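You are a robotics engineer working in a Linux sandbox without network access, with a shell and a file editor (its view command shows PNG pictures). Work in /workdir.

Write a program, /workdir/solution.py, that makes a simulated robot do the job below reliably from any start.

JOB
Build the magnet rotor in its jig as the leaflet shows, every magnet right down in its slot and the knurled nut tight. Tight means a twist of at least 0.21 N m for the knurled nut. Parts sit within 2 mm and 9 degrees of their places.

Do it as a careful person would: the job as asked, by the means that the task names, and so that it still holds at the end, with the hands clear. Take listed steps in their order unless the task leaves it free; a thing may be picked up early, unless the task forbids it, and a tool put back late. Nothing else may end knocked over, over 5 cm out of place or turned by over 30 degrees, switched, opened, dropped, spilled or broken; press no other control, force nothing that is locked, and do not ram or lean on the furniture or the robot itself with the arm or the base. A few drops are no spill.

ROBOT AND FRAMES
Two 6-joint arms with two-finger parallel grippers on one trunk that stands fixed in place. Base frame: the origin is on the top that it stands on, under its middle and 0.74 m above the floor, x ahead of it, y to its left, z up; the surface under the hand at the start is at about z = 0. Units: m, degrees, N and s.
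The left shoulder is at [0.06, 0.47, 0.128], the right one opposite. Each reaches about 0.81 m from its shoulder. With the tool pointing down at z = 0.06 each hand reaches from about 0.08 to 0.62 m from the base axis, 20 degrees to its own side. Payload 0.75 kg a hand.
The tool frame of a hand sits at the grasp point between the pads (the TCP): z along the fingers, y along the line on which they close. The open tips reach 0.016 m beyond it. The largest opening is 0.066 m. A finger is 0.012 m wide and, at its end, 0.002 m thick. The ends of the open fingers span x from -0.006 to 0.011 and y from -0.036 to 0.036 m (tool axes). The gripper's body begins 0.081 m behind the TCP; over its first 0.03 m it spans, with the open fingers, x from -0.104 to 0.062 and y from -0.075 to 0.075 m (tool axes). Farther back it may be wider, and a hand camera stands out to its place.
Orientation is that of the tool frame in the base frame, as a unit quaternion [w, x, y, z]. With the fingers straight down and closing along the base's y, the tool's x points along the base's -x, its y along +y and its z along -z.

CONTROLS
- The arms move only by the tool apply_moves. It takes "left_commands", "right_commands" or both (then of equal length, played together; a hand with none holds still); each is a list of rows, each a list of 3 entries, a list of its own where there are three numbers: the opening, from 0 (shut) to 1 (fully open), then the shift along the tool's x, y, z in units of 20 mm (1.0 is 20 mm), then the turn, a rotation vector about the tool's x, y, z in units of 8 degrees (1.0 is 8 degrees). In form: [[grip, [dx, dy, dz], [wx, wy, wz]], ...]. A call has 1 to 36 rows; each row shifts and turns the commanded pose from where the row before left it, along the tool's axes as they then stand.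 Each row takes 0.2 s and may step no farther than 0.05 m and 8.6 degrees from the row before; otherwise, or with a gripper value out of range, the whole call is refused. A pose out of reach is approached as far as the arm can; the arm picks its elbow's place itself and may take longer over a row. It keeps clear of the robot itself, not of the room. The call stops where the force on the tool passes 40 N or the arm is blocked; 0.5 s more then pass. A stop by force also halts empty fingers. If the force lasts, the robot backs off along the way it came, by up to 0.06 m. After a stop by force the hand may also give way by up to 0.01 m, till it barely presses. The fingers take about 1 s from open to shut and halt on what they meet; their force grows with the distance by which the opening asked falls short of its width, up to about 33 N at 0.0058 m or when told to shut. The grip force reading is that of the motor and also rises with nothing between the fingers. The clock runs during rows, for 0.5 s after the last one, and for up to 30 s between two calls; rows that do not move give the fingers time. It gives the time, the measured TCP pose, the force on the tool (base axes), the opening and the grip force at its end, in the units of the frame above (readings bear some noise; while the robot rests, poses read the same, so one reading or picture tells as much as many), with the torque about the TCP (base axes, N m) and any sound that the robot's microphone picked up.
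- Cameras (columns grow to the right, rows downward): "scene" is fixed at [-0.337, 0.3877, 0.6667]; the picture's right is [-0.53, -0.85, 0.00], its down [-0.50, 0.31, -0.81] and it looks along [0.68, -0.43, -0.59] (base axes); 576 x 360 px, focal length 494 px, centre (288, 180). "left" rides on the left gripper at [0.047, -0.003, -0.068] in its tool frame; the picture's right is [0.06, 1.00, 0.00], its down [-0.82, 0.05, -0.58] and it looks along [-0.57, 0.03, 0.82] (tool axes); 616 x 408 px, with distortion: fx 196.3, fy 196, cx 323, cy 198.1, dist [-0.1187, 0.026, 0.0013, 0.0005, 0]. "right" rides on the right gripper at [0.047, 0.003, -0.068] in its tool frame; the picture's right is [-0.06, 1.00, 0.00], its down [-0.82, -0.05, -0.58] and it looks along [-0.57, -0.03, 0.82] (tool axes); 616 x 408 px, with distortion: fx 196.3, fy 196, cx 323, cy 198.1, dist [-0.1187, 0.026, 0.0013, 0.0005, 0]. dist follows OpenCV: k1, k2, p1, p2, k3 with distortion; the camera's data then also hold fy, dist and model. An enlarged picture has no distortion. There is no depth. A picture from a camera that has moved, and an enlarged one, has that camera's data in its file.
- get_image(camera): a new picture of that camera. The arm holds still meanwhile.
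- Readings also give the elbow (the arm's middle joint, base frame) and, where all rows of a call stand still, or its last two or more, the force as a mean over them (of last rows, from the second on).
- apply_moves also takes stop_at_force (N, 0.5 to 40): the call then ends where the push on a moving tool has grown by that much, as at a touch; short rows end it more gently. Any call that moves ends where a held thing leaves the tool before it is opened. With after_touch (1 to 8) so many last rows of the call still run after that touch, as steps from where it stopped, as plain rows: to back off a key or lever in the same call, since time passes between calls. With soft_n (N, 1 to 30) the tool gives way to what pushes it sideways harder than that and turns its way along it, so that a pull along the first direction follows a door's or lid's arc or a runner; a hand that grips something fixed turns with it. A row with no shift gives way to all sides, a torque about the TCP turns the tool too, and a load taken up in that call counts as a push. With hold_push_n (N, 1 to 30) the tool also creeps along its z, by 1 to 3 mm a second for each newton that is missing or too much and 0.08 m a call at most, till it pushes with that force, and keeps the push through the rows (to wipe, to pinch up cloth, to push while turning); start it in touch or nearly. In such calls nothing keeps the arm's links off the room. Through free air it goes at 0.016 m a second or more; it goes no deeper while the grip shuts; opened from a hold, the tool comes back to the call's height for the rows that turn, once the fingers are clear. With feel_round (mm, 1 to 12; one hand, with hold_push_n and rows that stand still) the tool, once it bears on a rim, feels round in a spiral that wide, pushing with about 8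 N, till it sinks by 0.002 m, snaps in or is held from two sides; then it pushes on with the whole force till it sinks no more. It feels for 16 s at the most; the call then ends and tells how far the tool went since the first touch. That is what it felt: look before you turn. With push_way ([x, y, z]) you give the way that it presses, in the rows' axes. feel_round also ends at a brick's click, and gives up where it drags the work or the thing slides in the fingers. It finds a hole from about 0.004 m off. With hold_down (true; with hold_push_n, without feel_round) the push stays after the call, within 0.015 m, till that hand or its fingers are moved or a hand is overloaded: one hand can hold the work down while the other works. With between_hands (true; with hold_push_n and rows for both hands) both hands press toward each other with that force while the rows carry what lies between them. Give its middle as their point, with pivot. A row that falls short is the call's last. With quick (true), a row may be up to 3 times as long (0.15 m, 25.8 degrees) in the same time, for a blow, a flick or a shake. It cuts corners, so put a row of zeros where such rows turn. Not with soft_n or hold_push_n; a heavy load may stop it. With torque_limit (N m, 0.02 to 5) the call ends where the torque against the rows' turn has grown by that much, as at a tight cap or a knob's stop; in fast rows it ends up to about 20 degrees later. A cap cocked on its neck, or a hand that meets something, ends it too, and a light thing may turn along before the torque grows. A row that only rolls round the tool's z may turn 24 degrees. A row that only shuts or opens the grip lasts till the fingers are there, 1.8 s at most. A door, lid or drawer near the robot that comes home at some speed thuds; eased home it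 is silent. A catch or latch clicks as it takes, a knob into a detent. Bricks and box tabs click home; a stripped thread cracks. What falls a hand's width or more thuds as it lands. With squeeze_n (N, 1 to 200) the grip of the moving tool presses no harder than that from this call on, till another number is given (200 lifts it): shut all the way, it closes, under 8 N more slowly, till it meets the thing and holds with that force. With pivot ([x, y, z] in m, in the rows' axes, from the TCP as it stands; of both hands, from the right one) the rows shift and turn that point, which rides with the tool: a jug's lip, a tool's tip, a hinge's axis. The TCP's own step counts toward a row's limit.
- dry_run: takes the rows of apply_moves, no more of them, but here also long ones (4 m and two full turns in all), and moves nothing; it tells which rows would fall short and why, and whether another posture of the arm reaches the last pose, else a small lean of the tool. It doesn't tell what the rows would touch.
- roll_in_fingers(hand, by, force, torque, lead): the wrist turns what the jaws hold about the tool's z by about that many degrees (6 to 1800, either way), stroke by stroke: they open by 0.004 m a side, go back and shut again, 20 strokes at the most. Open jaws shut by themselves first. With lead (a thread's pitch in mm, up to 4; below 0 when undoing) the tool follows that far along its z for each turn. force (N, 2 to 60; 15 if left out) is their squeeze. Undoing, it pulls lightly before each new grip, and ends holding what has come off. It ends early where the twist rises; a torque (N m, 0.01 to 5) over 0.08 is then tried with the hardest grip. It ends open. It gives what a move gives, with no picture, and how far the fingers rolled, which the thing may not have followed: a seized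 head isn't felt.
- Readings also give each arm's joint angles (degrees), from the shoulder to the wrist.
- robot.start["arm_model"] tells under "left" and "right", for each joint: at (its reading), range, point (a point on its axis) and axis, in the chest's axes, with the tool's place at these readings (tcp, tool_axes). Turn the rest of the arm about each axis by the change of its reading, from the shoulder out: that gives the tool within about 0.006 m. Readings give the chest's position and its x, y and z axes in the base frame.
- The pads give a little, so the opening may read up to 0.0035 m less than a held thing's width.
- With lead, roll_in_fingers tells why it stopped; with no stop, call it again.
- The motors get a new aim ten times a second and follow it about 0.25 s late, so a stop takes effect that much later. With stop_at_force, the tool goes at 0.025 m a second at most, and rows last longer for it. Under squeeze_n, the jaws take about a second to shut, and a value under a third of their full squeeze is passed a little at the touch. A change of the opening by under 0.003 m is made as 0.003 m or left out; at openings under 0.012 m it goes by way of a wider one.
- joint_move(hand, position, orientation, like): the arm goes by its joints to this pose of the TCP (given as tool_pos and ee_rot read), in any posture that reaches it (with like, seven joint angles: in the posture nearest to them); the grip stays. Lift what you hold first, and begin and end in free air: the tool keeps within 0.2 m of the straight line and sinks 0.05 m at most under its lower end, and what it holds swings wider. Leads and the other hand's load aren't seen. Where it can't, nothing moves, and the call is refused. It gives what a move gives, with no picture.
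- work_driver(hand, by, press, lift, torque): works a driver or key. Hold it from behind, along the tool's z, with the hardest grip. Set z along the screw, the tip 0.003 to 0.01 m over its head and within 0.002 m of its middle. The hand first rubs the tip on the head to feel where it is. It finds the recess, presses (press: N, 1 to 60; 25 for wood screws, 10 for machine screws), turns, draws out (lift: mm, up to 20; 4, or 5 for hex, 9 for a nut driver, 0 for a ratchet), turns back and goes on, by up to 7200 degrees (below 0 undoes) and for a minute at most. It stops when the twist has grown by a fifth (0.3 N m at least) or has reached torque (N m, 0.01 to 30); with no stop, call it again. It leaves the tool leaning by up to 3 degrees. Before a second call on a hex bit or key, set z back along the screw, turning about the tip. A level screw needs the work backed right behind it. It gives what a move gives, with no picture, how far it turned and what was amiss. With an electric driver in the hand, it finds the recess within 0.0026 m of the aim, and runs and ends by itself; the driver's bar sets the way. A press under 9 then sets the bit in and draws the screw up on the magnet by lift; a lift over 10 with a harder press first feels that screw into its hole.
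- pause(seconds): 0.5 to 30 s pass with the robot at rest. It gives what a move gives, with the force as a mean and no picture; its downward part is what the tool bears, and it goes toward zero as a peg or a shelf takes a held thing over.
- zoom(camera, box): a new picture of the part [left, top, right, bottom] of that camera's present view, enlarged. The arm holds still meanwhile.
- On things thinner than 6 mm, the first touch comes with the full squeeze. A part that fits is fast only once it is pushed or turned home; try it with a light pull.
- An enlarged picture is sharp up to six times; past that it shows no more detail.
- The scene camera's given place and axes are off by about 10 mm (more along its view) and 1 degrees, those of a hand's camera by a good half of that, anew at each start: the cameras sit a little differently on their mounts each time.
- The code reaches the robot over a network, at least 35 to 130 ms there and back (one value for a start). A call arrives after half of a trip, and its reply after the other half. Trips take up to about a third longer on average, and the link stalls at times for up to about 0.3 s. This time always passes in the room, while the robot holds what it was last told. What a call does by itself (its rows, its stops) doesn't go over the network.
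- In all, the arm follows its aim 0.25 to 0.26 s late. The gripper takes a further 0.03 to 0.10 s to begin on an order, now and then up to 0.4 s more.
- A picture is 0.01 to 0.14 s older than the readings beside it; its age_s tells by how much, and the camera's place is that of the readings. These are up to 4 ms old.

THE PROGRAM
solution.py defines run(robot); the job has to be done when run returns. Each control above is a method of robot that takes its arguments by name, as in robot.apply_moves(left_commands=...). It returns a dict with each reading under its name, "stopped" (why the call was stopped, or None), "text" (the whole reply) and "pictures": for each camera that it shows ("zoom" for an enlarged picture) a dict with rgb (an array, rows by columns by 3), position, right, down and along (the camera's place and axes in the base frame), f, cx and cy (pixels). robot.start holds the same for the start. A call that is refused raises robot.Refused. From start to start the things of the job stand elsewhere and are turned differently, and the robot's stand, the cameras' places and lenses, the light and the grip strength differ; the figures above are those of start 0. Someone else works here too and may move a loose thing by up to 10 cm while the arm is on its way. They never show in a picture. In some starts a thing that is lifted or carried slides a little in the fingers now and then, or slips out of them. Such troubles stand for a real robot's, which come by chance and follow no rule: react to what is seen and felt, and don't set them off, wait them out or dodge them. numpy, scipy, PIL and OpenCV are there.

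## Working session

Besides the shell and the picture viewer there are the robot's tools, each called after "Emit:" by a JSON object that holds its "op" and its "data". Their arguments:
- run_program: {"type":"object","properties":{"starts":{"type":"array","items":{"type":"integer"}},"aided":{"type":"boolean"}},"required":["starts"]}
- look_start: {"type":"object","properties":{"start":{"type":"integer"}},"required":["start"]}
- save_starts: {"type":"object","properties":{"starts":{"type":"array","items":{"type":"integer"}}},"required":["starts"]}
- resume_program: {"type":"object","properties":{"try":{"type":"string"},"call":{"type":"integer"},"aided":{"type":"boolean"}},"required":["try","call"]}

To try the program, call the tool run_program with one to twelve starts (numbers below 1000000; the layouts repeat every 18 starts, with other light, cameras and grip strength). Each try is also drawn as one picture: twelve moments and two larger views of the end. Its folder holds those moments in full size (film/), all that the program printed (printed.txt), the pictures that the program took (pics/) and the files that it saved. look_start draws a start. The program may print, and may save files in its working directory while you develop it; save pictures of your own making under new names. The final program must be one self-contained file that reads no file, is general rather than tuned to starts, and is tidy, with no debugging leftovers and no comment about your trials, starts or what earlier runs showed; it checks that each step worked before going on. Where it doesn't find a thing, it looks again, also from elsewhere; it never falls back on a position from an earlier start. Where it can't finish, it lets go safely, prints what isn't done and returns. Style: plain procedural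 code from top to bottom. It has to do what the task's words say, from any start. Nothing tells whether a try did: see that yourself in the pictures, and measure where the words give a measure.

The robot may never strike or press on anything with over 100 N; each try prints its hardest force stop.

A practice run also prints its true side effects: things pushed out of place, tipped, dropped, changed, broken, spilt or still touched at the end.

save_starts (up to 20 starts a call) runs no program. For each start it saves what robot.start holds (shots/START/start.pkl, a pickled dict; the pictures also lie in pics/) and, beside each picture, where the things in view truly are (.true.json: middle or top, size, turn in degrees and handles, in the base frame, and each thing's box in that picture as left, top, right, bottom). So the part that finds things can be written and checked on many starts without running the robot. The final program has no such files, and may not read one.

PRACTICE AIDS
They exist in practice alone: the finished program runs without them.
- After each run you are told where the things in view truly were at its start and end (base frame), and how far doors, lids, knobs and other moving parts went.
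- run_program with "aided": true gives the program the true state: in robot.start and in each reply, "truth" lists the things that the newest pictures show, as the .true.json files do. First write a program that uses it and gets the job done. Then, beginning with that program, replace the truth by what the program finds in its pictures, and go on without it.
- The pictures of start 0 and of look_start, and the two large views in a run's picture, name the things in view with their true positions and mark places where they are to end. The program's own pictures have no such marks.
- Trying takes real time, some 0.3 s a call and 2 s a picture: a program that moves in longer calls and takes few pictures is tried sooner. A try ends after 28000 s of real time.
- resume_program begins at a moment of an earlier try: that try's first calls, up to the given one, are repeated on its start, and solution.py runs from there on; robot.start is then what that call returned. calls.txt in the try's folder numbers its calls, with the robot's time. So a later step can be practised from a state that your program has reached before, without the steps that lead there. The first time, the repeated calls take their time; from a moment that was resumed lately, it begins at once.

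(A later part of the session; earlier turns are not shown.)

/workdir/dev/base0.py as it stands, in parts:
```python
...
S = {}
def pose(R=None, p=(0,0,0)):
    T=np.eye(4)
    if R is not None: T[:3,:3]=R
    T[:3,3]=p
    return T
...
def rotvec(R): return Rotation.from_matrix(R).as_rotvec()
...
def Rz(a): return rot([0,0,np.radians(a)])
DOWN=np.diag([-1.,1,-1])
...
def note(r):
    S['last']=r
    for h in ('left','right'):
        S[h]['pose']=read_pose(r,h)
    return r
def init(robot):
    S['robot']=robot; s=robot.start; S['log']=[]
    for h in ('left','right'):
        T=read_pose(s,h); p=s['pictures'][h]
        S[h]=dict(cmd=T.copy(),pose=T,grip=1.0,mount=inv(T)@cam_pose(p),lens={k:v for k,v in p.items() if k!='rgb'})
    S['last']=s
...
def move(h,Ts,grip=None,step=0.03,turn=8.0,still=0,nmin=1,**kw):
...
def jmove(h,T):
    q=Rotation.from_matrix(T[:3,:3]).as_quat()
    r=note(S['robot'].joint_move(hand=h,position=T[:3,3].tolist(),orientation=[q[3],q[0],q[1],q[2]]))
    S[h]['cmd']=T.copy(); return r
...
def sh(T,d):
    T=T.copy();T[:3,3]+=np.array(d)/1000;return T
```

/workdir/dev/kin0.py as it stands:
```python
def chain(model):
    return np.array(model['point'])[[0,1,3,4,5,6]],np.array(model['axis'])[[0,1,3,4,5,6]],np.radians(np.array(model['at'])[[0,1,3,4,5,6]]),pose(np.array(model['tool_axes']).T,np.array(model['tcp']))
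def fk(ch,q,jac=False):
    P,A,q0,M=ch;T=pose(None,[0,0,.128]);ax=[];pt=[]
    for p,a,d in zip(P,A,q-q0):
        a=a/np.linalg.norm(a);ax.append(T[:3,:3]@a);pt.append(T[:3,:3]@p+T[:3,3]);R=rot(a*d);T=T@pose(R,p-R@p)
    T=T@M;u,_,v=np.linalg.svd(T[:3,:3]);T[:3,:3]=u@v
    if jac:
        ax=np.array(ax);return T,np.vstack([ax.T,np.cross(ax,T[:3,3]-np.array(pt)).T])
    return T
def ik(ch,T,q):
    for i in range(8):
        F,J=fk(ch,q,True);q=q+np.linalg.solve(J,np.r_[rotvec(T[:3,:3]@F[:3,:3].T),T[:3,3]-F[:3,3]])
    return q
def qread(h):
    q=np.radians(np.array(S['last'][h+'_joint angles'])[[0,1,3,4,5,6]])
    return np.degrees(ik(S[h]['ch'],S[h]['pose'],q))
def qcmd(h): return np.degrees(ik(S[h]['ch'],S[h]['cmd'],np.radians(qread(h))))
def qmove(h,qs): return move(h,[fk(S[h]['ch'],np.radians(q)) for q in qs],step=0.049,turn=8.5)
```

Emit:
{"op": "run_program", "data": {"starts": [0,5]}}

```text
start 0: the program ran to its end; ended at 254 s after 168 calls; force stops 0; side effects: none; picture: runs/006_start0/film.png
truly, at the start (base frame, m): rotor shaft middle [0.216, -0.08, 0.042], turned -101.0 degrees; brass end plate middle [0.35, 0.309, 0.018], turned -90.0 degrees; brass end plate middle [0.35, 0.221, 0.018], turned -90.0 degrees; slotted rotor core middle [0.436, 0.269, 0.015], turned -115.0 degrees; wide magnet middle [0.343, -0.109, 0.019], turned -90.0 degrees; wide magnet middle [0.343, -0.153, 0.019], turned -90.0 degrees; wide magnet middle [0.343, -0.197, 0.019], turned -90.0 degrees; wide magnet middle [0.343, -0.241, 0.019], turned -90.0 degrees; narrow magnet middle [0.283, -0.109, 0.019], turned -90.0 degrees; narrow magnet middle [0.283, -0.153, 0.019], turned -90.0 degrees; narrow magnet middle [0.283, -0.197, 0.019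], turned -90.0 degrees; narrow magnet middle [0.283, -0.241, 0.019], turned -90.0 degrees; knurled nut middle [0.266, 0.314, 0.008], turned 48.0 degrees; leaflet middle [0.552, -0.047, 0.133], turned -74.0 degrees
truly, at the end (base frame, m): rotor shaft middle [0.216, -0.08, 0.042], turned -101.0 degrees; brass end plate middle [0.35, 0.309, 0.018], turned -90.0 degrees; brass end plate middle [0.35, 0.221, 0.018], turned -90.0 degrees; slotted rotor core middle [0.436, 0.269, 0.015], turned -115.0 degrees; wide magnet middle [0.343, -0.109, 0.019], turned -90.0 degrees; wide magnet middle [0.343, -0.153, 0.019], turned -90.0 degrees; wide magnet middle [0.343, -0.197, 0.019], turned -90.0 degrees; wide magnet middle [0.343, -0.241, 0.019], turned -90.0 degrees; narrow magnet middle [0.283, -0.109, 0.019], turned -90.0 degrees; narrow magnet middle [0.283, -0.153, 0.019], turned -90.0 degrees; narrow magnet middle [0.283, -0.197, 0.019], turned -90.0 degrees; narrow magnet middle [0.283, -0.241, 0.019], turned -90.0 degrees; knurled nut middle [0.266, 0.314, 0.008], turned 48.0 degrees; leaflet middle [0.552, -0.047, 0.133], turned -74.0 degrees

pulse joint 0 1 [  0.10   0.15   0.20   0.30] [  0.00   0.00   0.06   0.10]
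pulse joint 0 -1 [  0.10   0.15   0.20   0.30] [  0.00   0.00   0.00  -0.01]
vert 3 [  0.00   0.00   0.00] [  0.50   1.00  -7.00] [  0.12  -0.64  -0.33  -0.03   0.30   0.13]
vert 3 [  0.00   0.00   0.00] [  0.50   0.90  -6.60] [  0.11  -0.64  -0.25  -0.03   0.22   0.12]
vert 3 [  0.50   0.00   0.00] [ -0.20   1.30  -8.30] [  0.04  -0.64  -0.57   0.03   0.45   0.04]
vert 3 [  0.50   0.00   0.00] [ -0.20   1.20  -7.40] [  0.08  -0.66  -0.37  -0.07   0.21   0.09]
vert 3 [  1.00   0.00   0.00] [ -0.20   0.70  -6.80] [  0.03  -0.61  -0.33  -0.03   0.27   0.03]
vert 3 [  0.00   0.50   0.00] [  0.00   1.10  -8.20] [  0.03  -0.77  -0.36   0.09   0.25   0.01]
vert 3 [  0.00   1.00   0.00] [  0.70   0.10  -7.00] [  0.11  -0.93   0.15  -0.07  -0.04   0.12]
vert 3 [  0.00   0.00   0.00] [  0.70   1.00  -7.30] [  0.18  -0.71  -0.27  -0.13   0.25   0.21]
vert 8 [  0.00   0.00   0.00] [  0.30   1.10  -7.50] [  0.12  -0.73  -0.27  -0.07   0.18   0.25]
vert 8 [  0.00   0.00   0.00] [ -0.30   1.60  -8.40] [  0.07  -0.69  -0.51  -0.01   0.28   0.18]
vert 8 [  0.50   0.00   0.00] [  0.40   1.10  -7.40] [  0.09  -0.70  -0.31   0.03   0.24   0.20]
vert 8 [  0.50   0.00   0.00] [ -0.30   0.70  -8.40] [  0.02  -0.67  -0.54  -0.03   0.55   0.14]
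vert 8 [  1.00   0.00   0.00] [ -0.60   0.70  -7.20] [ -0.01  -0.59  -0.44  -0.03   0.36   0.11]
vert 8 [  0.00   0.50   0.00] [ -0.40   0.90  -8.80] [  0.02  -0.83  -0.37  -0.02   0.27   0.13]
vert 8 [  0.00   1.00   0.00] [ -0.40   0.90  -9.70] [ -0.01  -0.94  -0.37   0.04   0.28   0.10]
vert 8 [  0.00   0.00   0.00] [ -0.70   1.70  -9.70] [  0.01  -0.77  -0.65   0.04   0.39   0.23]
dither [  0.00   0.00   0.00] [ -1.30   1.30 -10.10] [ -0.05  -0.73  -0.79  -0.02   0.59   0.06]
dither [  0.00   0.00   0.00] [ -1.30   2.30 -11.20] [ -0.02  -0.85  -0.81   0.05   0.38  -0.15]
dither [  0.50   0.00   0.00] [ -1.80   1.50 -11.30] [ -0.12  -0.77  -0.96   0.04   0.70  -0.13]
dither [  0.50   0.00   0.00] [ -2.10   0.70 -10.90] [ -0.17  -0.79  -0.84  -0.02   0.71  -0.28]
dither [  1.00   0.00   0.00] [ -1.80   1.40 -12.40] [ -0.10  -0.76  -1.18  -0.02   1.02  -0.10]
dither [  0.00   0.50   0.00] [ -2.20   2.40 -14.30] [ -0.18  -0.92  -1.30   0.21   0.89  -0.11]
dither [  0.00   1.00   0.00] [ -1.30   2.70 -14.70] [  0.02  -1.05  -1.16   0.01   0.78   0.13]
dither [  0.00   0.00   0.00] [ -1.60   0.60 -10.80] [ -0.15  -0.92  -0.60   0.04   0.50  -0.04]
151.5489103794098

start 5: the program ran to its end; ended at 254 s after 168 calls; force stops 0; side effects: none; picture: runs/006_start5/film.png
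truly, at the start (base frame, m): rotor shaft middle [0.321, 0.47, 0.042], turned 71.0 degrees; brass end plate middle [0.35, 0.309, 0.018], turned -90.0 degrees; brass end plate middle [0.35, 0.221, 0.018], turned -90.0 degrees; slotted rotor core middle [0.058, 0.252, 0.015], turned 37.0 degrees; wide magnet middle [0.343, -0.109, 0.019], turned -90.0 degrees; wide magnet middle [0.343, -0.153, 0.019], turned -90.0 degrees; wide magnet middle [0.343, -0.197, 0.019], turned -90.0 degrees; wide magnet middle [0.343, -0.241, 0.019], turned -90.0 degrees; narrow magnet middle [0.283, -0.109, 0.019], turned -90.0 degrees; narrow magnet middle [0.283, -0.153, 0.019], turned -90.0 degrees; narrow magnet middle [0.283, -0.197, 0.019], turned -90.0 degrees; narrow magnet middle [0.283, -0.241, 0.019], turned -90.0 degrees; knurled nut middle [0.17, 0.118, 0.008], turned -36.0 degrees; leaflet middle [0.555, 0.022, 0.133], turned -91.0 degrees
truly, at the end (base frame, m): rotor shaft middle [0.321, 0.47, 0.042], turned 71.0 degrees; brass end plate middle [0.35, 0.309, 0.018], turned -90.0 degrees; brass end plate middle [0.35, 0.221, 0.018], turned -90.0 degrees; slotted rotor core middle [0.058, 0.252, 0.015], turned 37.0 degrees; wide magnet middle [0.343, -0.109, 0.019], turned -90.0 degrees; wide magnet middle [0.343, -0.153, 0.019], turned -90.0 degrees; wide magnet middle [0.343, -0.197, 0.019], turned -90.0 degrees; wide magnet middle [0.343, -0.241, 0.019], turned -90.0 degrees; narrow magnet middle [0.283, -0.109, 0.019], turned -90.0 degrees; narrow magnet middle [0.283, -0.153, 0.019], turned -90.0 degrees; narrow magnet middle [0.283, -0.197, 0.019], turned -90.0 degrees; narrow magnet middle [0.283, -0.241, 0.019], turned -90.0 degrees; knurled nut middle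 [0.17, 0.118, 0.008], turned -36.0 degrees; leaflet middle [0.555, 0.022, 0.133], turned -91.0 degrees

pulse joint 0 1 [  0.10   0.15   0.20   0.30] [  0.00   0.00   0.00   0.00]
pulse joint 0 -1 [  0.10   0.15   0.20   0.30] [ -0.01  -0.01  -0.06  -0.08]
vert 3 [  0.00   0.00   0.00] [  0.50   0.10  -4.20] [  0.09  -0.61   0.17  -0.08  -0.13   0.11]
vert 3 [  0.00   0.00   0.00] [  0.20   0.10  -4.50] [  0.04  -0.66   0.20  -0.03  -0.21   0.04]
vert 3 [  0.50   0.00   0.00] [ -0.10   0.10  -5.10] [  0.03  -0.59  -0.04  -0.08   0.06   0.04]
vert 3 [  0.50   0.00   0.00] [  0.20  -0.50  -4.40] [ -0.02  -0.65   0.21   0.02  -0.07  -0.02]
vert 3 [  1.00   0.00   0.00] [ -0.40  -0.40  -4.60] [ -0.03  -0.62   0.12  -0.08  -0.06  -0.02]
vert 3 [  0.00   0.50   0.00] [ -0.10   0.00  -6.70] [  0.00  -0.74  -0.10  -0.03   0.17   0.01]
vert 3 [  0.00   1.00   0.00] [ -0.20  -0.30  -7.10] [ -0.05  -0.88   0.04   0.03   0.07  -0.06]
vert 3 [  0.00   0.00   0.00] [  0.10  -0.10  -5.80] [  0.02  -0.74   0.08  -0.03  -0.00   0.02]
vert 8 [  0.00   0.00   0.00] [  0.30  -0.40  -5.10] [  0.02  -0.79   0.29  -0.03  -0.17   0.02]
vert 8 [  0.00   0.00   0.00] [  0.00   0.10  -6.60] [  0.02  -0.73  -0.10  -0.03   0.16   0.02]
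vert 8 [  0.50   0.00   0.00] [ -0.30  -0.40  -6.10] [ -0.04  -0.77   0.07  -0.03   0.04  -0.04]
vert 8 [  0.50   0.00   0.00] [ -0.20  -0.40  -6.20] [ -0.03  -0.78   0.07  -0.03   0.05  -0.03]
vert 8 [  1.00   0.00   0.00] [ -0.70  -0.30  -6.60] [ -0.08  -0.73  -0.09  -0.03   0.16  -0.07]
vert 8 [  0.00   0.50   0.00] [  0.10  -0.50  -7.30] [ -0.03  -0.95   0.12   0.03   0.06  -0.04]
vert 8 [  0.00   1.00   0.00] [ -0.70   0.10  -9.10] [ -0.10  -0.91  -0.29   0.08   0.33  -0.12]
vert 8 [  0.00   0.00   0.00] [  0.20  -0.20  -6.60] [ -0.00  -0.88   0.14   0.03  -0.03  -0.01]
dither [  0.00   0.00   0.00] [  0.00  -0.10  -8.50] [ -0.02  -0.92  -0.16   0.03   0.31  -0.02]
dither [  0.00   0.00   0.00] [ -0.90   0.90  -9.90] [ -0.06  -0.90  -0.47   0.04   0.34   0.05]
dither [  0.50   0.00   0.00] [ -1.10   1.20  -9.90] [ -0.09  -0.90  -0.47   0.09   0.25  -0.10]
dither [  0.50   0.00   0.00] [ -1.20   0.70  -9.50] [ -0.12  -0.96  -0.29   0.09   0.13  -0.14]
dither [  1.00   0.00   0.00] [ -0.70   0.30  -9.10] [ -0.11  -0.95  -0.23   0.14   0.21  -0.14]
dither [  0.00   0.50   0.00] [ -1.00   0.90 -12.20] [ -0.07  -1.17  -0.47   0.05   0.36   0.03]
dither [  0.00   1.00   0.00] [ -0.80   0.60 -12.60] [ -0.07  -1.27  -0.40   0.05   0.39  -0.08]
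dither [  0.00   0.00   0.00] [ -1.10   0.70 -11.50] [ -0.14  -1.13  -0.41   0.15   0.31  -0.17]
151.5432734489441
```

```bash
cd /workdir; ls runs; for d in $(ls -d runs/* | tail -2); do cat $d/printed.txt; done
```

```text
001_start0
003_start0
004_start0
005_start0
006_start0
006_start5
ramp joint 4 rows 1 [ -0.05   0.00   0.06   0.56  -0.05  -0.23   0.01   0.28] mm/deg 3.5
    [  0.01  -0.00  -0.09  -0.07   0.45   0.02] [ -0.40   1.10   0.50]
ramp joint 4 rows 4 [ -0.13   0.46   0.12   0.36  -0.21   0.26   0.15   0.19] mm/deg 3.5
    [ -0.04   0.05   0.10  -0.01   0.11  -0.15] [ -0.10   0.90  -0.90]
ramp joint 3 rows 1 [ -0.11  -0.24   0.04  -0.09   0.16  -0.03   0.15  -0.21] mm/deg 3.4
    [  0.00   0.07  -0.01  -0.16  -0.01   0.15] [  0.50   0.20  -0.50]
ramp joint 3 rows 4 [ -0.08  -0.15  -0.21  -0.13  -0.45  -0.36  -0.33  -0.38] mm/deg 3.4
    [ -0.11   0.06   0.23  -0.06  -0.19  -0.10] [  0.80   0.90  -1.70]
ramp joint 0 rows 1 [ -0.22  -0.29  -0.13  -0.07  -0.12  -0.14  -0.26  -0.07] mm/deg 8.4
    [ -0.02   0.04   0.24  -0.00  -0.29  -0.02] [  0.10   0.20  -1.60]
ramp joint 0 rows 4 [ -0.10  -0.11  -0.13  -0.11  -0.01   0.01   0.10   0.02] mm/deg 8.4
    [  0.11   0.10   0.26  -0.11  -0.16   0.13] [ -0.80   0.30  -2.20]
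ramp joint 2 rows 1 [ -0.08  -0.04   0.41   0.39   0.17  -0.05  -0.48  -0.10] mm/deg 6.8
    [ -0.09   0.07  -0.09   0.05  -0.08  -0.33] [  0.80  -0.30  -0.10]
ramp joint 2 rows 4 [  0.30   0.26   0.35   0.21   0.10   0.56   0.54   0.32] mm/deg 6.8
    [  0.02   0.10   0.38   0.04  -0.33  -0.22] [ -0.60   0.40  -2.80]
71.02136039733887
pulse joint 4 1 [  0.60   0.70   0.80   0.90   1.00   1.10   1.20   1.40] [ -0.31  -0.24   0.26   0.03   0.44   0.11  -0.10  -0.02]
pulse joint 4 -1 [  0.60   0.70   0.80   0.90   1.00   1.10   1.20   1.40] [ -0.40  -0.32  -0.80  -0.57  -0.27  -0.51  -0.50  -0.15]
pulse joint 3 1 [  0.15   0.20   0.30   0.40   0.50   0.60] [  0.01   0.01   0.00  -0.05   0.31  -0.09]
pulse joint 3 -1 [  0.15   0.20   0.30   0.40   0.50   0.60] [  0.01  -0.00   0.00  -0.03  -0.01  -0.26]
pulse joint 0 1 [  0.10   0.15   0.20   0.30] [  0.00   0.00   0.06   0.10]
pulse joint 0 -1 [  0.10   0.15   0.20   0.30] [  0.00   0.00   0.00  -0.01]
vert 3 [  0.00   0.00   0.00] [  0.50   1.00  -7.00] [  0.12  -0.64  -0.33  -0.03   0.30   0.13]
vert 3 [  0.00   0.00   0.00] [  0.50   0.90  -6.60] [  0.11  -0.64  -0.25  -0.03   0.22   0.12]
vert 3 [  0.50   0.00   0.00] [ -0.20   1.30  -8.30] [  0.04  -0.64  -0.57   0.03   0.45   0.04]
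vert 3 [  0.50   0.00   0.00] [ -0.20   1.20  -7.40] [  0.08  -0.66  -0.37  -0.07   0.21   0.09]
vert 3 [  1.00   0.00   0.00] [ -0.20   0.70  -6.80] [  0.03  -0.61  -0.33  -0.03   0.27   0.03]
vert 3 [  0.00   0.50   0.00] [  0.00   1.10  -8.20] [  0.03  -0.77  -0.36   0.09   0.25   0.01]
vert 3 [  0.00   1.00   0.00] [  0.70   0.10  -7.00] [  0.11  -0.93   0.15  -0.07  -0.04   0.12]
vert 3 [  0.00   0.00   0.00] [  0.70   1.00  -7.30] [  0.18  -0.71  -0.27  -0.13   0.25   0.21]
vert 8 [  0.00   0.00   0.00] [  0.30   1.10  -7.50] [  0.12  -0.73  -0.27  -0.07   0.18   0.25]
vert 8 [  0.00   0.00   0.00] [ -0.30   1.60  -8.40] [  0.07  -0.69  -0.51  -0.01   0.28   0.18]
vert 8 [  0.50   0.00   0.00] [  0.40   1.10  -7.40] [  0.09  -0.70  -0.31   0.03   0.24   0.20]
vert 8 [  0.50   0.00   0.00] [ -0.30   0.70  -8.40] [  0.02  -0.67  -0.54  -0.03   0.55   0.14]
vert 8 [  1.00   0.00   0.00] [ -0.60   0.70  -7.20] [ -0.01  -0.59  -0.44  -0.03   0.36   0.11]
vert 8 [  0.00   0.50   0.00] [ -0.40   0.90  -8.80] [  0.02  -0.83  -0.37  -0.02   0.27   0.13]
vert 8 [  0.00   1.00   0.00] [ -0.40   0.90  -9.70] [ -0.01  -0.94  -0.37   0.04   0.28   0.10]
vert 8 [  0.00   0.00   0.00] [ -0.70   1.70  -9.70] [  0.01  -0.77  -0.65   0.04   0.39   0.23]
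dither [  0.00   0.00   0.00] [ -1.30   1.30 -10.10] [ -0.05  -0.73  -0.79  -0.02   0.59   0.06]
dither [  0.00   0.00   0.00] [ -1.30   2.30 -11.20] [ -0.02  -0.85  -0.81   0.05   0.38  -0.15]
dither [  0.50   0.00   0.00] [ -1.80   1.50 -11.30] [ -0.12  -0.77  -0.96   0.04   0.70  -0.13]
dither [  0.50   0.00   0.00] [ -2.10   0.70 -10.90] [ -0.17  -0.79  -0.84  -0.02   0.71  -0.28]
dither [  1.00   0.00   0.00] [ -1.80   1.40 -12.40] [ -0.10  -0.76  -1.18  -0.02   1.02  -0.10]
dither [  0.00   0.50   0.00] [ -2.20   2.40 -14.30] [ -0.18  -0.92  -1.30   0.21   0.89  -0.11]
dither [  0.00   1.00   0.00] [ -1.30   2.70 -14.70] [  0.02  -1.05  -1.16   0.01   0.78   0.13]
dither [  0.00   0.00   0.00] [ -1.60   0.60 -10.80] [ -0.15  -0.92  -0.60   0.04   0.50  -0.04]
151.5489103794098
ramp joint 4 rows 1 [  0.12   0.58   0.09   0.26   0.57   0.72   0.34   0.30] mm/deg 3.5
    [  0.02  -0.11   0.31   0.05  -0.05   0.01] [ -0.90   0.90  -0.70]
ramp joint 4 rows 4 [  0.25   0.40   0.34   0.20   0.18   0.13   0.35   0.51] mm/deg 3.5
    [  0.06  -0.09   0.42  -0.06   0.02   0.19] [ -1.20   1.60  -1.40]
ramp joint 3 rows 1 [  0.25  -0.02   0.05  -0.05   0.05   0.08   0.09   0.26] mm/deg 3.4
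    [ -0.00  -0.09   0.35   0.32  -0.34  -0.18] [ -1.10  -0.20  -1.00]
ramp joint 3 rows 4 [  0.20   0.20   0.08   0.05   0.03  -0.01  -0.09  -0.13] mm/deg 3.4
    [ -0.08   0.01   0.13   0.10  -0.08   0.02] [  0.10   0.40  -0.70]
ramp joint 0 rows 1 [  0.05  -0.06  -0.12  -0.10  -0.16  -0.16  -0.03  -0.04] mm/deg 8.3
    [ -0.04   0.09   0.02   0.10  -0.06  -0.17] [  0.00  -0.10  -0.90]
ramp joint 0 rows 4 [ -0.04  -0.04  -0.02  -0.02   0.08   0.04  -0.01   0.05] mm/deg 8.3
    [  0.03   0.28  -0.40   0.16   0.08   0.23] [  0.00  -1.70  -0.30]
ramp joint 2 rows 1 [  0.13   0.15   0.04  -0.11   0.19   0.12   0.13  -0.09] mm/deg 6.8
    [  0.03   0.25  -0.29   0.26   0.05   0.10] [ -0.50  -1.50  -0.60]
ramp joint 2 rows 4 [  0.35   0.07   0.25   0.24   0.21   0.29   0.28   0.19] mm/deg 6.8
    [  0.02   0.25   0.00  -0.01   0.00   0.14] [ -0.20   0.00  -2.10]
71.27810525894165
pulse joint 4 1 [  0.60   0.70   0.80   0.90   1.00   1.10   1.20   1.40] [  0.16   0.19   0.34   0.33   0.18   0.40   0.75   0.61]
pulse joint 4 -1 [  0.60   0.70   0.80   0.90   1.00   1.10   1.20   1.40] [ -0.14  -0.16  -0.28  -0.28   0.03  -0.50  -0.75  -0.38]
pulse joint 3 1 [  0.15   0.20   0.30   0.40   0.50   0.60] [  0.06   0.00   0.00   0.10   0.04   0.21]
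pulse joint 3 -1 [  0.15   0.20   0.30   0.40   0.50   0.60] [  0.00   0.00  -0.17  -0.09  -0.08  -0.01]
pulse joint 0 1 [  0.10   0.15   0.20   0.30] [  0.00   0.00   0.00   0.00]
pulse joint 0 -1 [  0.10   0.15   0.20   0.30] [ -0.01  -0.01  -0.06  -0.08]
vert 3 [  0.00   0.00   0.00] [  0.50   0.10  -4.20] [  0.09  -0.61   0.17  -0.08  -0.13   0.11]
vert 3 [  0.00   0.00   0.00] [  0.20   0.10  -4.50] [  0.04  -0.66   0.20  -0.03  -0.21   0.04]
vert 3 [  0.50   0.00   0.00] [ -0.10   0.10  -5.10] [  0.03  -0.59  -0.04  -0.08   0.06   0.04]
vert 3 [  0.50   0.00   0.00] [  0.20  -0.50  -4.40] [ -0.02  -0.65   0.21   0.02  -0.07  -0.02]
vert 3 [  1.00   0.00   0.00] [ -0.40  -0.40  -4.60] [ -0.03  -0.62   0.12  -0.08  -0.06  -0.02]
vert 3 [  0.00   0.50   0.00] [ -0.10   0.00  -6.70] [  0.00  -0.74  -0.10  -0.03   0.17   0.01]
vert 3 [  0.00   1.00   0.00] [ -0.20  -0.30  -7.10] [ -0.05  -0.88   0.04   0.03   0.07  -0.06]
vert 3 [  0.00   0.00   0.00] [  0.10  -0.10  -5.80] [  0.02  -0.74   0.08  -0.03  -0.00   0.02]
vert 8 [  0.00   0.00   0.00] [  0.30  -0.40  -5.10] [  0.02  -0.79   0.29  -0.03  -0.17   0.02]
vert 8 [  0.00   0.00   0.00] [  0.00   0.10  -6.60] [  0.02  -0.73  -0.10  -0.03   0.16   0.02]
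vert 8 [  0.50   0.00   0.00] [ -0.30  -0.40  -6.10] [ -0.04  -0.77   0.07  -0.03   0.04  -0.04]
vert 8 [  0.50   0.00   0.00] [ -0.20  -0.40  -6.20] [ -0.03  -0.78   0.07  -0.03   0.05  -0.03]
vert 8 [  1.00   0.00   0.00] [ -0.70  -0.30  -6.60] [ -0.08  -0.73  -0.09  -0.03   0.16  -0.07]
vert 8 [  0.00   0.50   0.00] [  0.10  -0.50  -7.30] [ -0.03  -0.95   0.12   0.03   0.06  -0.04]
vert 8 [  0.00   1.00   0.00] [ -0.70   0.10  -9.10] [ -0.10  -0.91  -0.29   0.08   0.33  -0.12]
vert 8 [  0.00   0.00   0.00] [  0.20  -0.20  -6.60] [ -0.00  -0.88   0.14   0.03  -0.03  -0.01]
dither [  0.00   0.00   0.00] [  0.00  -0.10  -8.50] [ -0.02  -0.92  -0.16   0.03   0.31  -0.02]
dither [  0.00   0.00   0.00] [ -0.90   0.90  -9.90] [ -0.06  -0.90  -0.47   0.04   0.34   0.05]
dither [  0.50   0.00   0.00] [ -1.10   1.20  -9.90] [ -0.09  -0.90  -0.47   0.09   0.25  -0.10]
dither [  0.50   0.00   0.00] [ -1.20   0.70  -9.50] [ -0.12  -0.96  -0.29   0.09   0.13  -0.14]
dither [  1.00   0.00   0.00] [ -0.70   0.30  -9.10] [ -0.11  -0.95  -0.23   0.14   0.21  -0.14]
dither [  0.00   0.50   0.00] [ -1.00   0.90 -12.20] [ -0.07  -1.17  -0.47   0.05   0.36   0.03]
dither [  0.00   1.00   0.00] [ -0.80   0.60 -12.60] [ -0.07  -1.27  -0.40   0.05   0.39  -0.08]
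dither [  0.00   0.00   0.00] [ -1.10   0.70 -11.50] [ -0.14  -1.13  -0.41   0.15   0.31  -0.17]
151.5432734489441
```

```bash
cd /workdir; cat > dev/exp4.py <<'EOF'
def run(robot):
    np.set_printoptions(linewidth=200,suppress=True,formatter={'float':'{:6.2f}'.format})
    init(robot);h='left'
    for k in('left','right'):S[k]['ch']=chain(robot.start['arm_model'][k])
    jmove('right',pose(DOWN,[0.2,-0.33,0.2]))
    T0=pose(DOWN,[0.29,0.05,0.115])
    jmove(h,sh(T0,[0,0,60]));move(h,T0,still=2)
    def show(tag):
        print('%-8s'%tag,(S[h]['pose'][:3,3]-S[h]['cmd'][:3,3])*1000,qcmd(h)-qread(h),np.array(S['last'][h+'_joint angles'])[[0,1,3,4,5,6]],S['last'].get(h+'_mean force'))
    show('t0')
    for i in range(6):
        note(robot.pause(seconds=3));show('pause')
    for i in range(4):
        move(h,sh(S[h]['cmd'],[-0.08*34,0,0]),nmin=34,still=2);show('tiny')
    move(h,[sh(T0,[0,0,40]),T0],still=2);show('back')
    A=np.array([.35,0,1.3,.6,1.2,1.0])
    for k in range(6):
        c=qcmd(h);qmove(h,[c+A*(1-i/14)*(-1)**i for i in range(14)]+[c]*3);show('dither')
    for k in range(3):
        move(h,[sh(T0,[0,0,40]),T0],still=2);show('back')
    for k in range(2):
        jmove(h,sh(T0,[0,0,60]));move(h,T0,still=2);show('jm')
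    for k in range(6):
        move(h,[sh(T0,[0,0,40]),T0],step=0.005,still=2);show('slow')
    for k in range(8):
        move(h,T0,still=2);show('still')
EOF
cat dev/base0.py dev/kin0.py dev/exp4.py > solution.py
```

```text
(no output)
```

Emit:
{"op": "run_program", "data": {"starts": [0]}}

```text
start 0: the program ran to its end; ended at 130 s after 41 calls; force stops 0; side effects: none; picture: runs/007_start0/film.png
truly, at the start (base frame, m): rotor shaft middle [0.216, -0.08, 0.042], turned -101.0 degrees; brass end plate middle [0.35, 0.309, 0.018], turned -90.0 degrees; brass end plate middle [0.35, 0.221, 0.018], turned -90.0 degrees; slotted rotor core middle [0.436, 0.269, 0.015], turned -115.0 degrees; wide magnet middle [0.343, -0.109, 0.019], turned -90.0 degrees; wide magnet middle [0.343, -0.153, 0.019], turned -90.0 degrees; wide magnet middle [0.343, -0.197, 0.019], turned -90.0 degrees; wide magnet middle [0.343, -0.241, 0.019], turned -90.0 degrees; narrow magnet middle [0.283, -0.109, 0.019], turned -90.0 degrees; narrow magnet middle [0.283, -0.153, 0.019], turned -90.0 degrees; narrow magnet middle [0.283, -0.197, 0.019], turned -90.0 degrees; narrow magnet middle [0.283, -0.241, 0.019], turned -90.0 degrees; knurled nut middle [0.266, 0.314, 0.008], turned 48.0 degrees; leaflet middle [0.552, -0.047, 0.133], turned -74.0 degrees
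truly, at the end (base frame, m): rotor shaft middle [0.216, -0.08, 0.042], turned -101.0 degrees; brass end plate middle [0.35, 0.309, 0.018], turned -90.0 degrees; brass end plate middle [0.35, 0.221, 0.018], turned -90.0 degrees; slotted rotor core middle [0.436, 0.269, 0.015], turned -115.0 degrees; wide magnet middle [0.343, -0.109, 0.019], turned -90.0 degrees; wide magnet middle [0.343, -0.153, 0.019], turned -90.0 degrees; wide magnet middle [0.343, -0.197, 0.019], turned -90.0 degrees; wide magnet middle [0.343, -0.241, 0.019], turned -90.0 degrees; narrow magnet middle [0.283, -0.109, 0.019], turned -90.0 degrees; narrow magnet middle [0.283, -0.153, 0.019], turned -90.0 degrees; narrow magnet middle [0.283, -0.197, 0.019], turned -90.0 degrees; narrow magnet middle [0.283, -0.241, 0.019], turned -90.0 degrees; knurled nut middle [0.266, 0.314, 0.008], turned 48.0 degrees; leaflet middle [0.552, -0.047, 0.133], turned -74.0 degrees
4.30  -0.80  -4.70] [ -0.55  -0.61   0.07   0.13  -0.43  -0.46] [ 61.80  26.50  75.10   0.00  79.40  61.70] [2.1, -3.93, 2.68]
back     [ -4.10  -1.80  -2.10] [ -0.57  -0.63   0.62   0.08  -0.85  -0.47] [ 61.80  26.50  74.60   0.00  79.90  61.70] [1.63, -3.23, 2.97]
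jm       [ -1.30   1.60  -4.20] [ -0.06  -0.67   0.27   0.05  -0.88  -0.19] [ 61.30  26.50  75.00   0.00  79.80  61.30] [2.13, -4.57, 2.35]
jm       [ -0.70   1.80  -4.90] [ -0.01  -0.61   0.04   0.09  -0.55  -0.03] [ 61.30  26.40  75.20   0.00  79.50  61.20] [1.6, -3.72, 2.63]
slow     [ -0.10   0.70  -3.30] [  0.04  -0.66   0.43  -0.02  -0.69   0.15] [ 61.30  26.50  74.80   0.00  79.60  61.20] [1.17, -2.64, 3.18]
slow     [ -0.50   1.00  -4.60] [  0.01  -0.62   0.11  -0.02  -0.41   0.13] [ 61.30  26.50  75.10   0.00  79.40  61.20] [1.97, -2.94, 3.07]
slow     [ -0.70   1.00  -5.00] [ -0.01  -0.62   0.03  -0.02  -0.33   0.11] [ 61.30  26.50  75.10   0.00  79.30  61.20] [1.84, -3.04, 3.2]
slow     [  0.00   0.20  -3.10] [ -0.00  -0.64   0.43   0.03  -0.56   0.11] [ 61.30  26.50  74.70   0.00  79.60  61.20] [1.52, -2.75, 3.29]
slow     [ -0.70   0.70  -4.80] [ -0.03  -0.66   0.14  -0.02  -0.40   0.09] [ 61.30  26.50  75.00   0.00  79.40  61.20] [1.11, -1.92, 2.39]
slow     [ -0.20   0.40  -3.90] [ -0.03  -0.69   0.36   0.09  -0.54   0.06] [ 61.30  26.50  74.80   0.00  79.50  61.20] [0.99, -2.63, 3.49]
still    [ -0.30   0.50  -4.20] [  0.00  -0.71   0.34  -0.02  -0.55   0.12] [ 61.30  26.50  74.90   0.00  79.50  61.20] [1.38, -2.25, 3.21]
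still    [ -0.20   0.60  -4.60] [  0.02  -0.72   0.27  -0.02  -0.48   0.14] [ 61.30  26.50  74.90   0.00  79.50  61.20] [1.0, -2.11, 2.56]
still    [ -0.30   0.80  -4.90] [ -0.00  -0.76   0.28   0.04  -0.54   0.10] [ 61.30  26.60  75.00   0.00  79.40  61.20] [1.0, -1.61, 2.35]
still    [ -0.30   0.90  -5.30] [  0.00  -0.76   0.20   0.04  -0.46   0.11] [ 61.30  26.60  75.00   0.00  79.40  61.20] [0.6, -1.1, 1.89]
still    [ -0.30   1.00  -5.60] [  0.01  -0.75   0.13   0.04  -0.40   0.12] [ 61.30  26.60  75.00   0.00  79.40  61.20] [0.21, -0.62, 1.94]
still    [ -0.30   1.00  -5.80] [ -0.06  -0.79   0.16   0.20  -0.43   0.02] [ 61.30  26.60  75.10   0.00  79.40  61.20] [0.06, -0.54, 1.89]
still    [ -0.50   1.50  -6.20] [ -0.05  -0.70  -0.07   0.20  -0.30   0.03] [ 61.30  26.60  75.10   0.00  79.40  61.20] [0.17, -0.38, 1.75]
still    [ -0.50   1.60  -6.40] [  0.00  -0.73  -0.06   0.10  -0.33   0.10] [ 61.30  26.60  75.10   0.00  79.40  61.20] [0.12, 0.01, 1.77]
```

```bash
cd /workdir; for d in $(ls -d runs/* | tail -1); do head -16 $d/printed.txt; done
```

```text
t0       [  1.30   1.20  -4.50] [  0.24  -0.50  -0.06  -0.08  -0.01   0.37] [ 61.10  26.40  75.20   0.10  79.00  60.80] [1.22, -1.16, 3.29]
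pause    [  1.00   1.40  -5.70] [  0.20  -0.56  -0.20  -0.02   0.09   0.43] [ 61.10  26.40  75.30   0.10  79.00  60.80] [0.71, -0.97, 3.06]
pause    [  0.80   1.60  -6.50] [  0.16  -0.61  -0.28   0.03   0.12   0.39] [ 61.10  26.50  75.40   0.10  78.90  60.80] [0.06, -0.07, 2.22]
pause    [  0.60   1.80  -7.20] [  0.19  -0.62  -0.39  -0.07   0.19   0.44] [ 61.10  26.50  75.40   0.10  78.90  60.80] [-0.22, 0.68, 1.66]
pause    [  0.50   1.80  -7.70] [  0.16  -0.71  -0.35  -0.01   0.14   0.39] [ 61.10  26.60  75.50   0.10  78.90  60.80] [-0.6, 0.98, 1.29]
pause    [  0.50   1.70  -8.30] [  0.16  -0.75  -0.40  -0.01   0.22   0.39] [ 61.10  26.60  75.50   0.10  78.90  60.80] [-0.6, 1.4, 0.88]
pause    [  0.50   1.70  -8.70] [  0.20  -0.81  -0.38  -0.11   0.21   0.45] [ 61.10  26.70  75.50   0.10  78.90  60.80] [-0.51, 1.19, 0.91]
tiny     [ -0.38   1.20  -9.70] [  0.05  -1.11  -0.09  -0.06  -0.13   0.29] [ 61.50  26.70  75.70   0.10  78.90  61.20] [2.57, -4.13, 1.52]
tiny     [ -1.56   2.20 -12.90] [  0.00  -1.26  -0.49  -0.10   0.00   0.25] [ 61.90  26.70  76.40   0.10  78.80  61.60] [3.07, -5.29, 0.79]
tiny     [ -1.94   1.50 -13.90] [ -0.06  -1.50  -0.29  -0.16  -0.11   0.21] [ 62.20  26.60  76.70   0.10  78.60  61.90] [0.82, -2.07, -0.44]
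tiny     [ -1.92   1.60 -15.70] [ -0.09  -1.72  -0.30  -0.07  -0.08   0.15] [ 62.50  26.40  77.30   0.10  78.30  62.20] [2.04, -4.11, -0.19]
back     [ -1.60   0.50  -4.60] [ -0.11  -0.53  -0.04  -0.07  -0.26   0.02] [ 61.40  26.40  75.20   0.10  79.30  61.20] [1.62, -3.32, 2.92]
dither   [ -3.60   1.60  -8.90] [ -0.28  -0.58  -0.80  -0.01   0.20  -0.28] [ 61.60  26.40  75.90   0.00  78.90  61.50] [0.89, -1.52, 1.74]
dither   [ -3.50   1.80  -9.30] [ -0.28  -0.64  -0.78   0.04   0.14  -0.18] [ 61.50  26.50  76.00   0.00  78.90  61.40] [1.95, -3.28, 1.54]
dither   [ -3.40   2.30  -9.10] [ -0.29  -0.51  -0.95   0.15   0.23  -0.20] [ 61.60  26.50  76.00  -0.10  78.90  61.50] [-3.0, 5.76, -1.75]
dither   [ -3.50   2.40 -10.20] [ -0.29  -0.54  -1.12   0.15   0.44  -0.21] [ 61.60  26.50  76.20  -0.10  78.70  61.40] [-1.24, 2.17, -1.11]
```

```bash
cd /workdir; sed -n 16,23p runs/007_start0/printed.txt; head -c 1500 runs/007_start0/calls.txt | head -8
cat > dev/exp5.py <<'EOF'
def run(robot):
    np.set_printoptions(linewidth=200,suppress=True,formatter={'float':'{:6.2f}'.format})
    init(robot);h='left'
    for k in('left','right'):S[k]['ch']=chain(robot.start['arm_model'][k])
    jmove('right',pose(DOWN,[0.2,-0.33,0.2]))
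    T0=pose(Rz(30)@DOWN,[0.29,0.1,0.15])
    def show(tag):
        print('%-14s'%tag,(S[h]['pose'][:3,3]-T0[:3,3])*1000,np.degrees(rotvec(S[h]['pose'][:3,:3]@T0[:3,:3].T)))
    def raw(rows): note(robot.apply_moves(left_commands=rows))
    def bounce(): raw([[1,[0,0,-1],[0,0,0]]]*2+[[1,[0,0,1],[0,0,0]]]*2+[[1,[0,0,0],[0,0,0]]])
    for name,row,n in(('none',[1,[0,0,0],[0,0,0]],1),('dx.002',[1,[.002,0,0],[0,0,0]],4),('dx.0074',[1,[.0074,0,0],[0,0,0]],3),('wz.002',[1,[0,0,0],[0,0,.002]],3),('wz.005',[1,[0,0,0],[0,0,.005]],3),('wz.0005',[1,[0,0,0],[0,0,.0005]],5)):
        jmove(h,sh(T0,[0,0,40]));move(h,T0);bounce();show('before')
        for i in range(n): raw([row]*36)
        bounce();show(name);print('   expected',np.array(row[1])*36*n*20,np.array(row[2])*36*n*8)
    jmove(h,sh(T0,[0,0,40]));move(h,T0);bounce();show('before')
    # out and back with turn: closes exactly if the shift comes before the turn
    R=Rz(8);d=np.array([1.,0,0])
    raw([[1,d.tolist(),[0,0,1]],[1,(-R.T@d).tolist(),[0,0,-1]]]*5);bounce();show('order')
EOF
cat dev/base0.py dev/kin0.py dev/exp5.py > solution.py
```

```text
dither   [ -3.50   2.40 -10.20] [ -0.29  -0.54  -1.12   0.15   0.44  -0.21] [ 61.60  26.50  76.20  -0.10  78.70  61.40] [-1.24, 2.17, -1.11]
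dither   [ -4.60   1.60 -10.60] [ -0.35  -0.60  -1.10  -0.12   0.47  -0.32] [ 61.60  26.50  76.20   0.10  78.70  61.60] [-2.63, 4.06, -0.9]
dither   [ -4.40   1.90 -11.60] [ -0.37  -0.64  -1.23   0.04   0.59  -0.27] [ 61.70  26.50  76.40   0.00  78.40  61.50] [0.34, -0.53, -0.09]
back     [ -4.20   1.10  -8.50] [ -0.40  -0.66  -0.59   0.04  -0.03  -0.29] [ 61.70  26.50  75.80   0.00  79.10  61.50] [2.43, -4.82, 2.43]
back     [ -4.30  -0.80  -4.70] [ -0.55  -0.61   0.07   0.13  -0.43  -0.46] [ 61.80  26.50  75.10   0.00  79.40  61.70] [2.1, -3.93, 2.68]
back     [ -4.10  -1.80  -2.10] [ -0.57  -0.63   0.62   0.08  -0.85  -0.47] [ 61.80  26.50  74.60   0.00  79.90  61.70] [1.63, -3.23, 2.97]
jm       [ -1.30   1.60  -4.20] [ -0.06  -0.67   0.27   0.05  -0.88  -0.19] [ 61.30  26.50  75.00   0.00  79.80  61.30] [2.13, -4.57, 2.35]
jm       [ -0.70   1.80  -4.90] [ -0.01  -0.61   0.04   0.09  -0.55  -0.03] [ 61.30  26.40  75.20   0.00  79.50  61.20] [1.6, -3.72, 2.63]
1 1.8 s joint_move
2 3.0 s joint_move
3 4.5 s apply_moves
4 8.1 s pause
5 11.7 s pause
6 15.4 s pause
7 19.0 s pause
8 22.6 s pause
```

Emit:
{"op": "run_program", "data": {"starts": [0]}}

```text
start 0: the program ran to its end; ended at 191 s after 49 calls; force stops 0; side effects: none; picture: runs/008_start0/film.png
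truly, at the start (base frame, m): rotor shaft middle [0.216, -0.08, 0.042], turned -101.0 degrees; brass end plate middle [0.35, 0.309, 0.018], turned -90.0 degrees; brass end plate middle [0.35, 0.221, 0.018], turned -90.0 degrees; slotted rotor core middle [0.436, 0.269, 0.015], turned -115.0 degrees; wide magnet middle [0.343, -0.109, 0.019], turned -90.0 degrees; wide magnet middle [0.343, -0.153, 0.019], turned -90.0 degrees; wide magnet middle [0.343, -0.197, 0.019], turned -90.0 degrees; wide magnet middle [0.343, -0.241, 0.019], turned -90.0 degrees; narrow magnet middle [0.283, -0.109, 0.019], turned -90.0 degrees; narrow magnet middle [0.283, -0.153, 0.019], turned -90.0 degrees; narrow magnet middle [0.283, -0.197, 0.019], turned -90.0 degrees; narrow magnet middle [0.283, -0.241, 0.019], turned -90.0 degrees; knurled nut middle [0.266, 0.314, 0.008], turned 48.0 degrees; leaflet middle [0.552, -0.047, 0.133], turned -74.0 degrees
truly, at the end (base frame, m): rotor shaft middle [0.216, -0.08, 0.042], turned -101.0 degrees; brass end plate middle [0.35, 0.309, 0.018], turned -90.0 degrees; brass end plate middle [0.35, 0.221, 0.018], turned -90.0 degrees; slotted rotor core middle [0.436, 0.269, 0.015], turned -115.0 degrees; wide magnet middle [0.343, -0.109, 0.019], turned -90.0 degrees; wide magnet middle [0.343, -0.153, 0.019], turned -90.0 degrees; wide magnet middle [0.343, -0.197, 0.019], turned -90.0 degrees; wide magnet middle [0.343, -0.241, 0.019], turned -90.0 degrees; narrow magnet middle [0.283, -0.109, 0.019], turned -90.0 degrees; narrow magnet middle [0.283, -0.153, 0.019], turned -90.0 degrees; narrow magnet middle [0.283, -0.197, 0.019], turned -90.0 degrees; narrow magnet middle [0.283, -0.241, 0.019], turned -90.0 degrees; knurled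 nut middle [0.266, 0.314, 0.008], turned 48.0 degrees; leaflet middle [0.552, -0.047, 0.133], turned -74.0 degrees
before         [  0.40   1.40  -4.30] [  0.55   0.15  -0.20]
none           [  0.70   1.80  -4.50] [  0.63   0.29  -0.09]
   expected [0 0 0] [0 0 0]
before         [  1.20   0.00  -0.60] [  0.30   0.20  -0.09]
dx.002         [  0.50  -0.20  -4.40] [  0.72   0.43  -0.20]
   expected [  5.76   0.00   0.00] [0 0 0]
before         [ -0.60   0.90  -7.00] [  0.91   0.60  -0.20]
dx.0074        [ -9.00  -4.70  -5.80] [  0.91   0.60  -0.20]
   expected [ 15.98   0.00   0.00] [0 0 0]
before         [ -0.90   0.90  -5.70] [  1.02   0.63  -0.09]
wz.002         [ -0.50   0.30  -5.60] [  0.94   0.49  -2.09]
   expected [0 0 0] [  0.00   0.00   1.73]
before         [  2.10  -1.60  -1.90] [  0.41   0.23  -0.20]
wz.005         [ -0.70   1.10  -6.90] [  1.21   0.80  -4.12]
   expected [0 0 0] [  0.00   0.00   4.32]
before         [ -0.60   1.60  -9.70] [  1.24   0.69   0.02]
wz.0005        [ -0.50   1.00  -8.50] [  0.97   0.38  -0.09]
   expected [0 0 0] [  0.00   0.00   0.72]
before         [ -0.40   0.50  -6.20] [  0.97   0.38  -0.09]
order          [ -0.20   0.60  -6.30] [  0.97   0.38  -0.09]
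```

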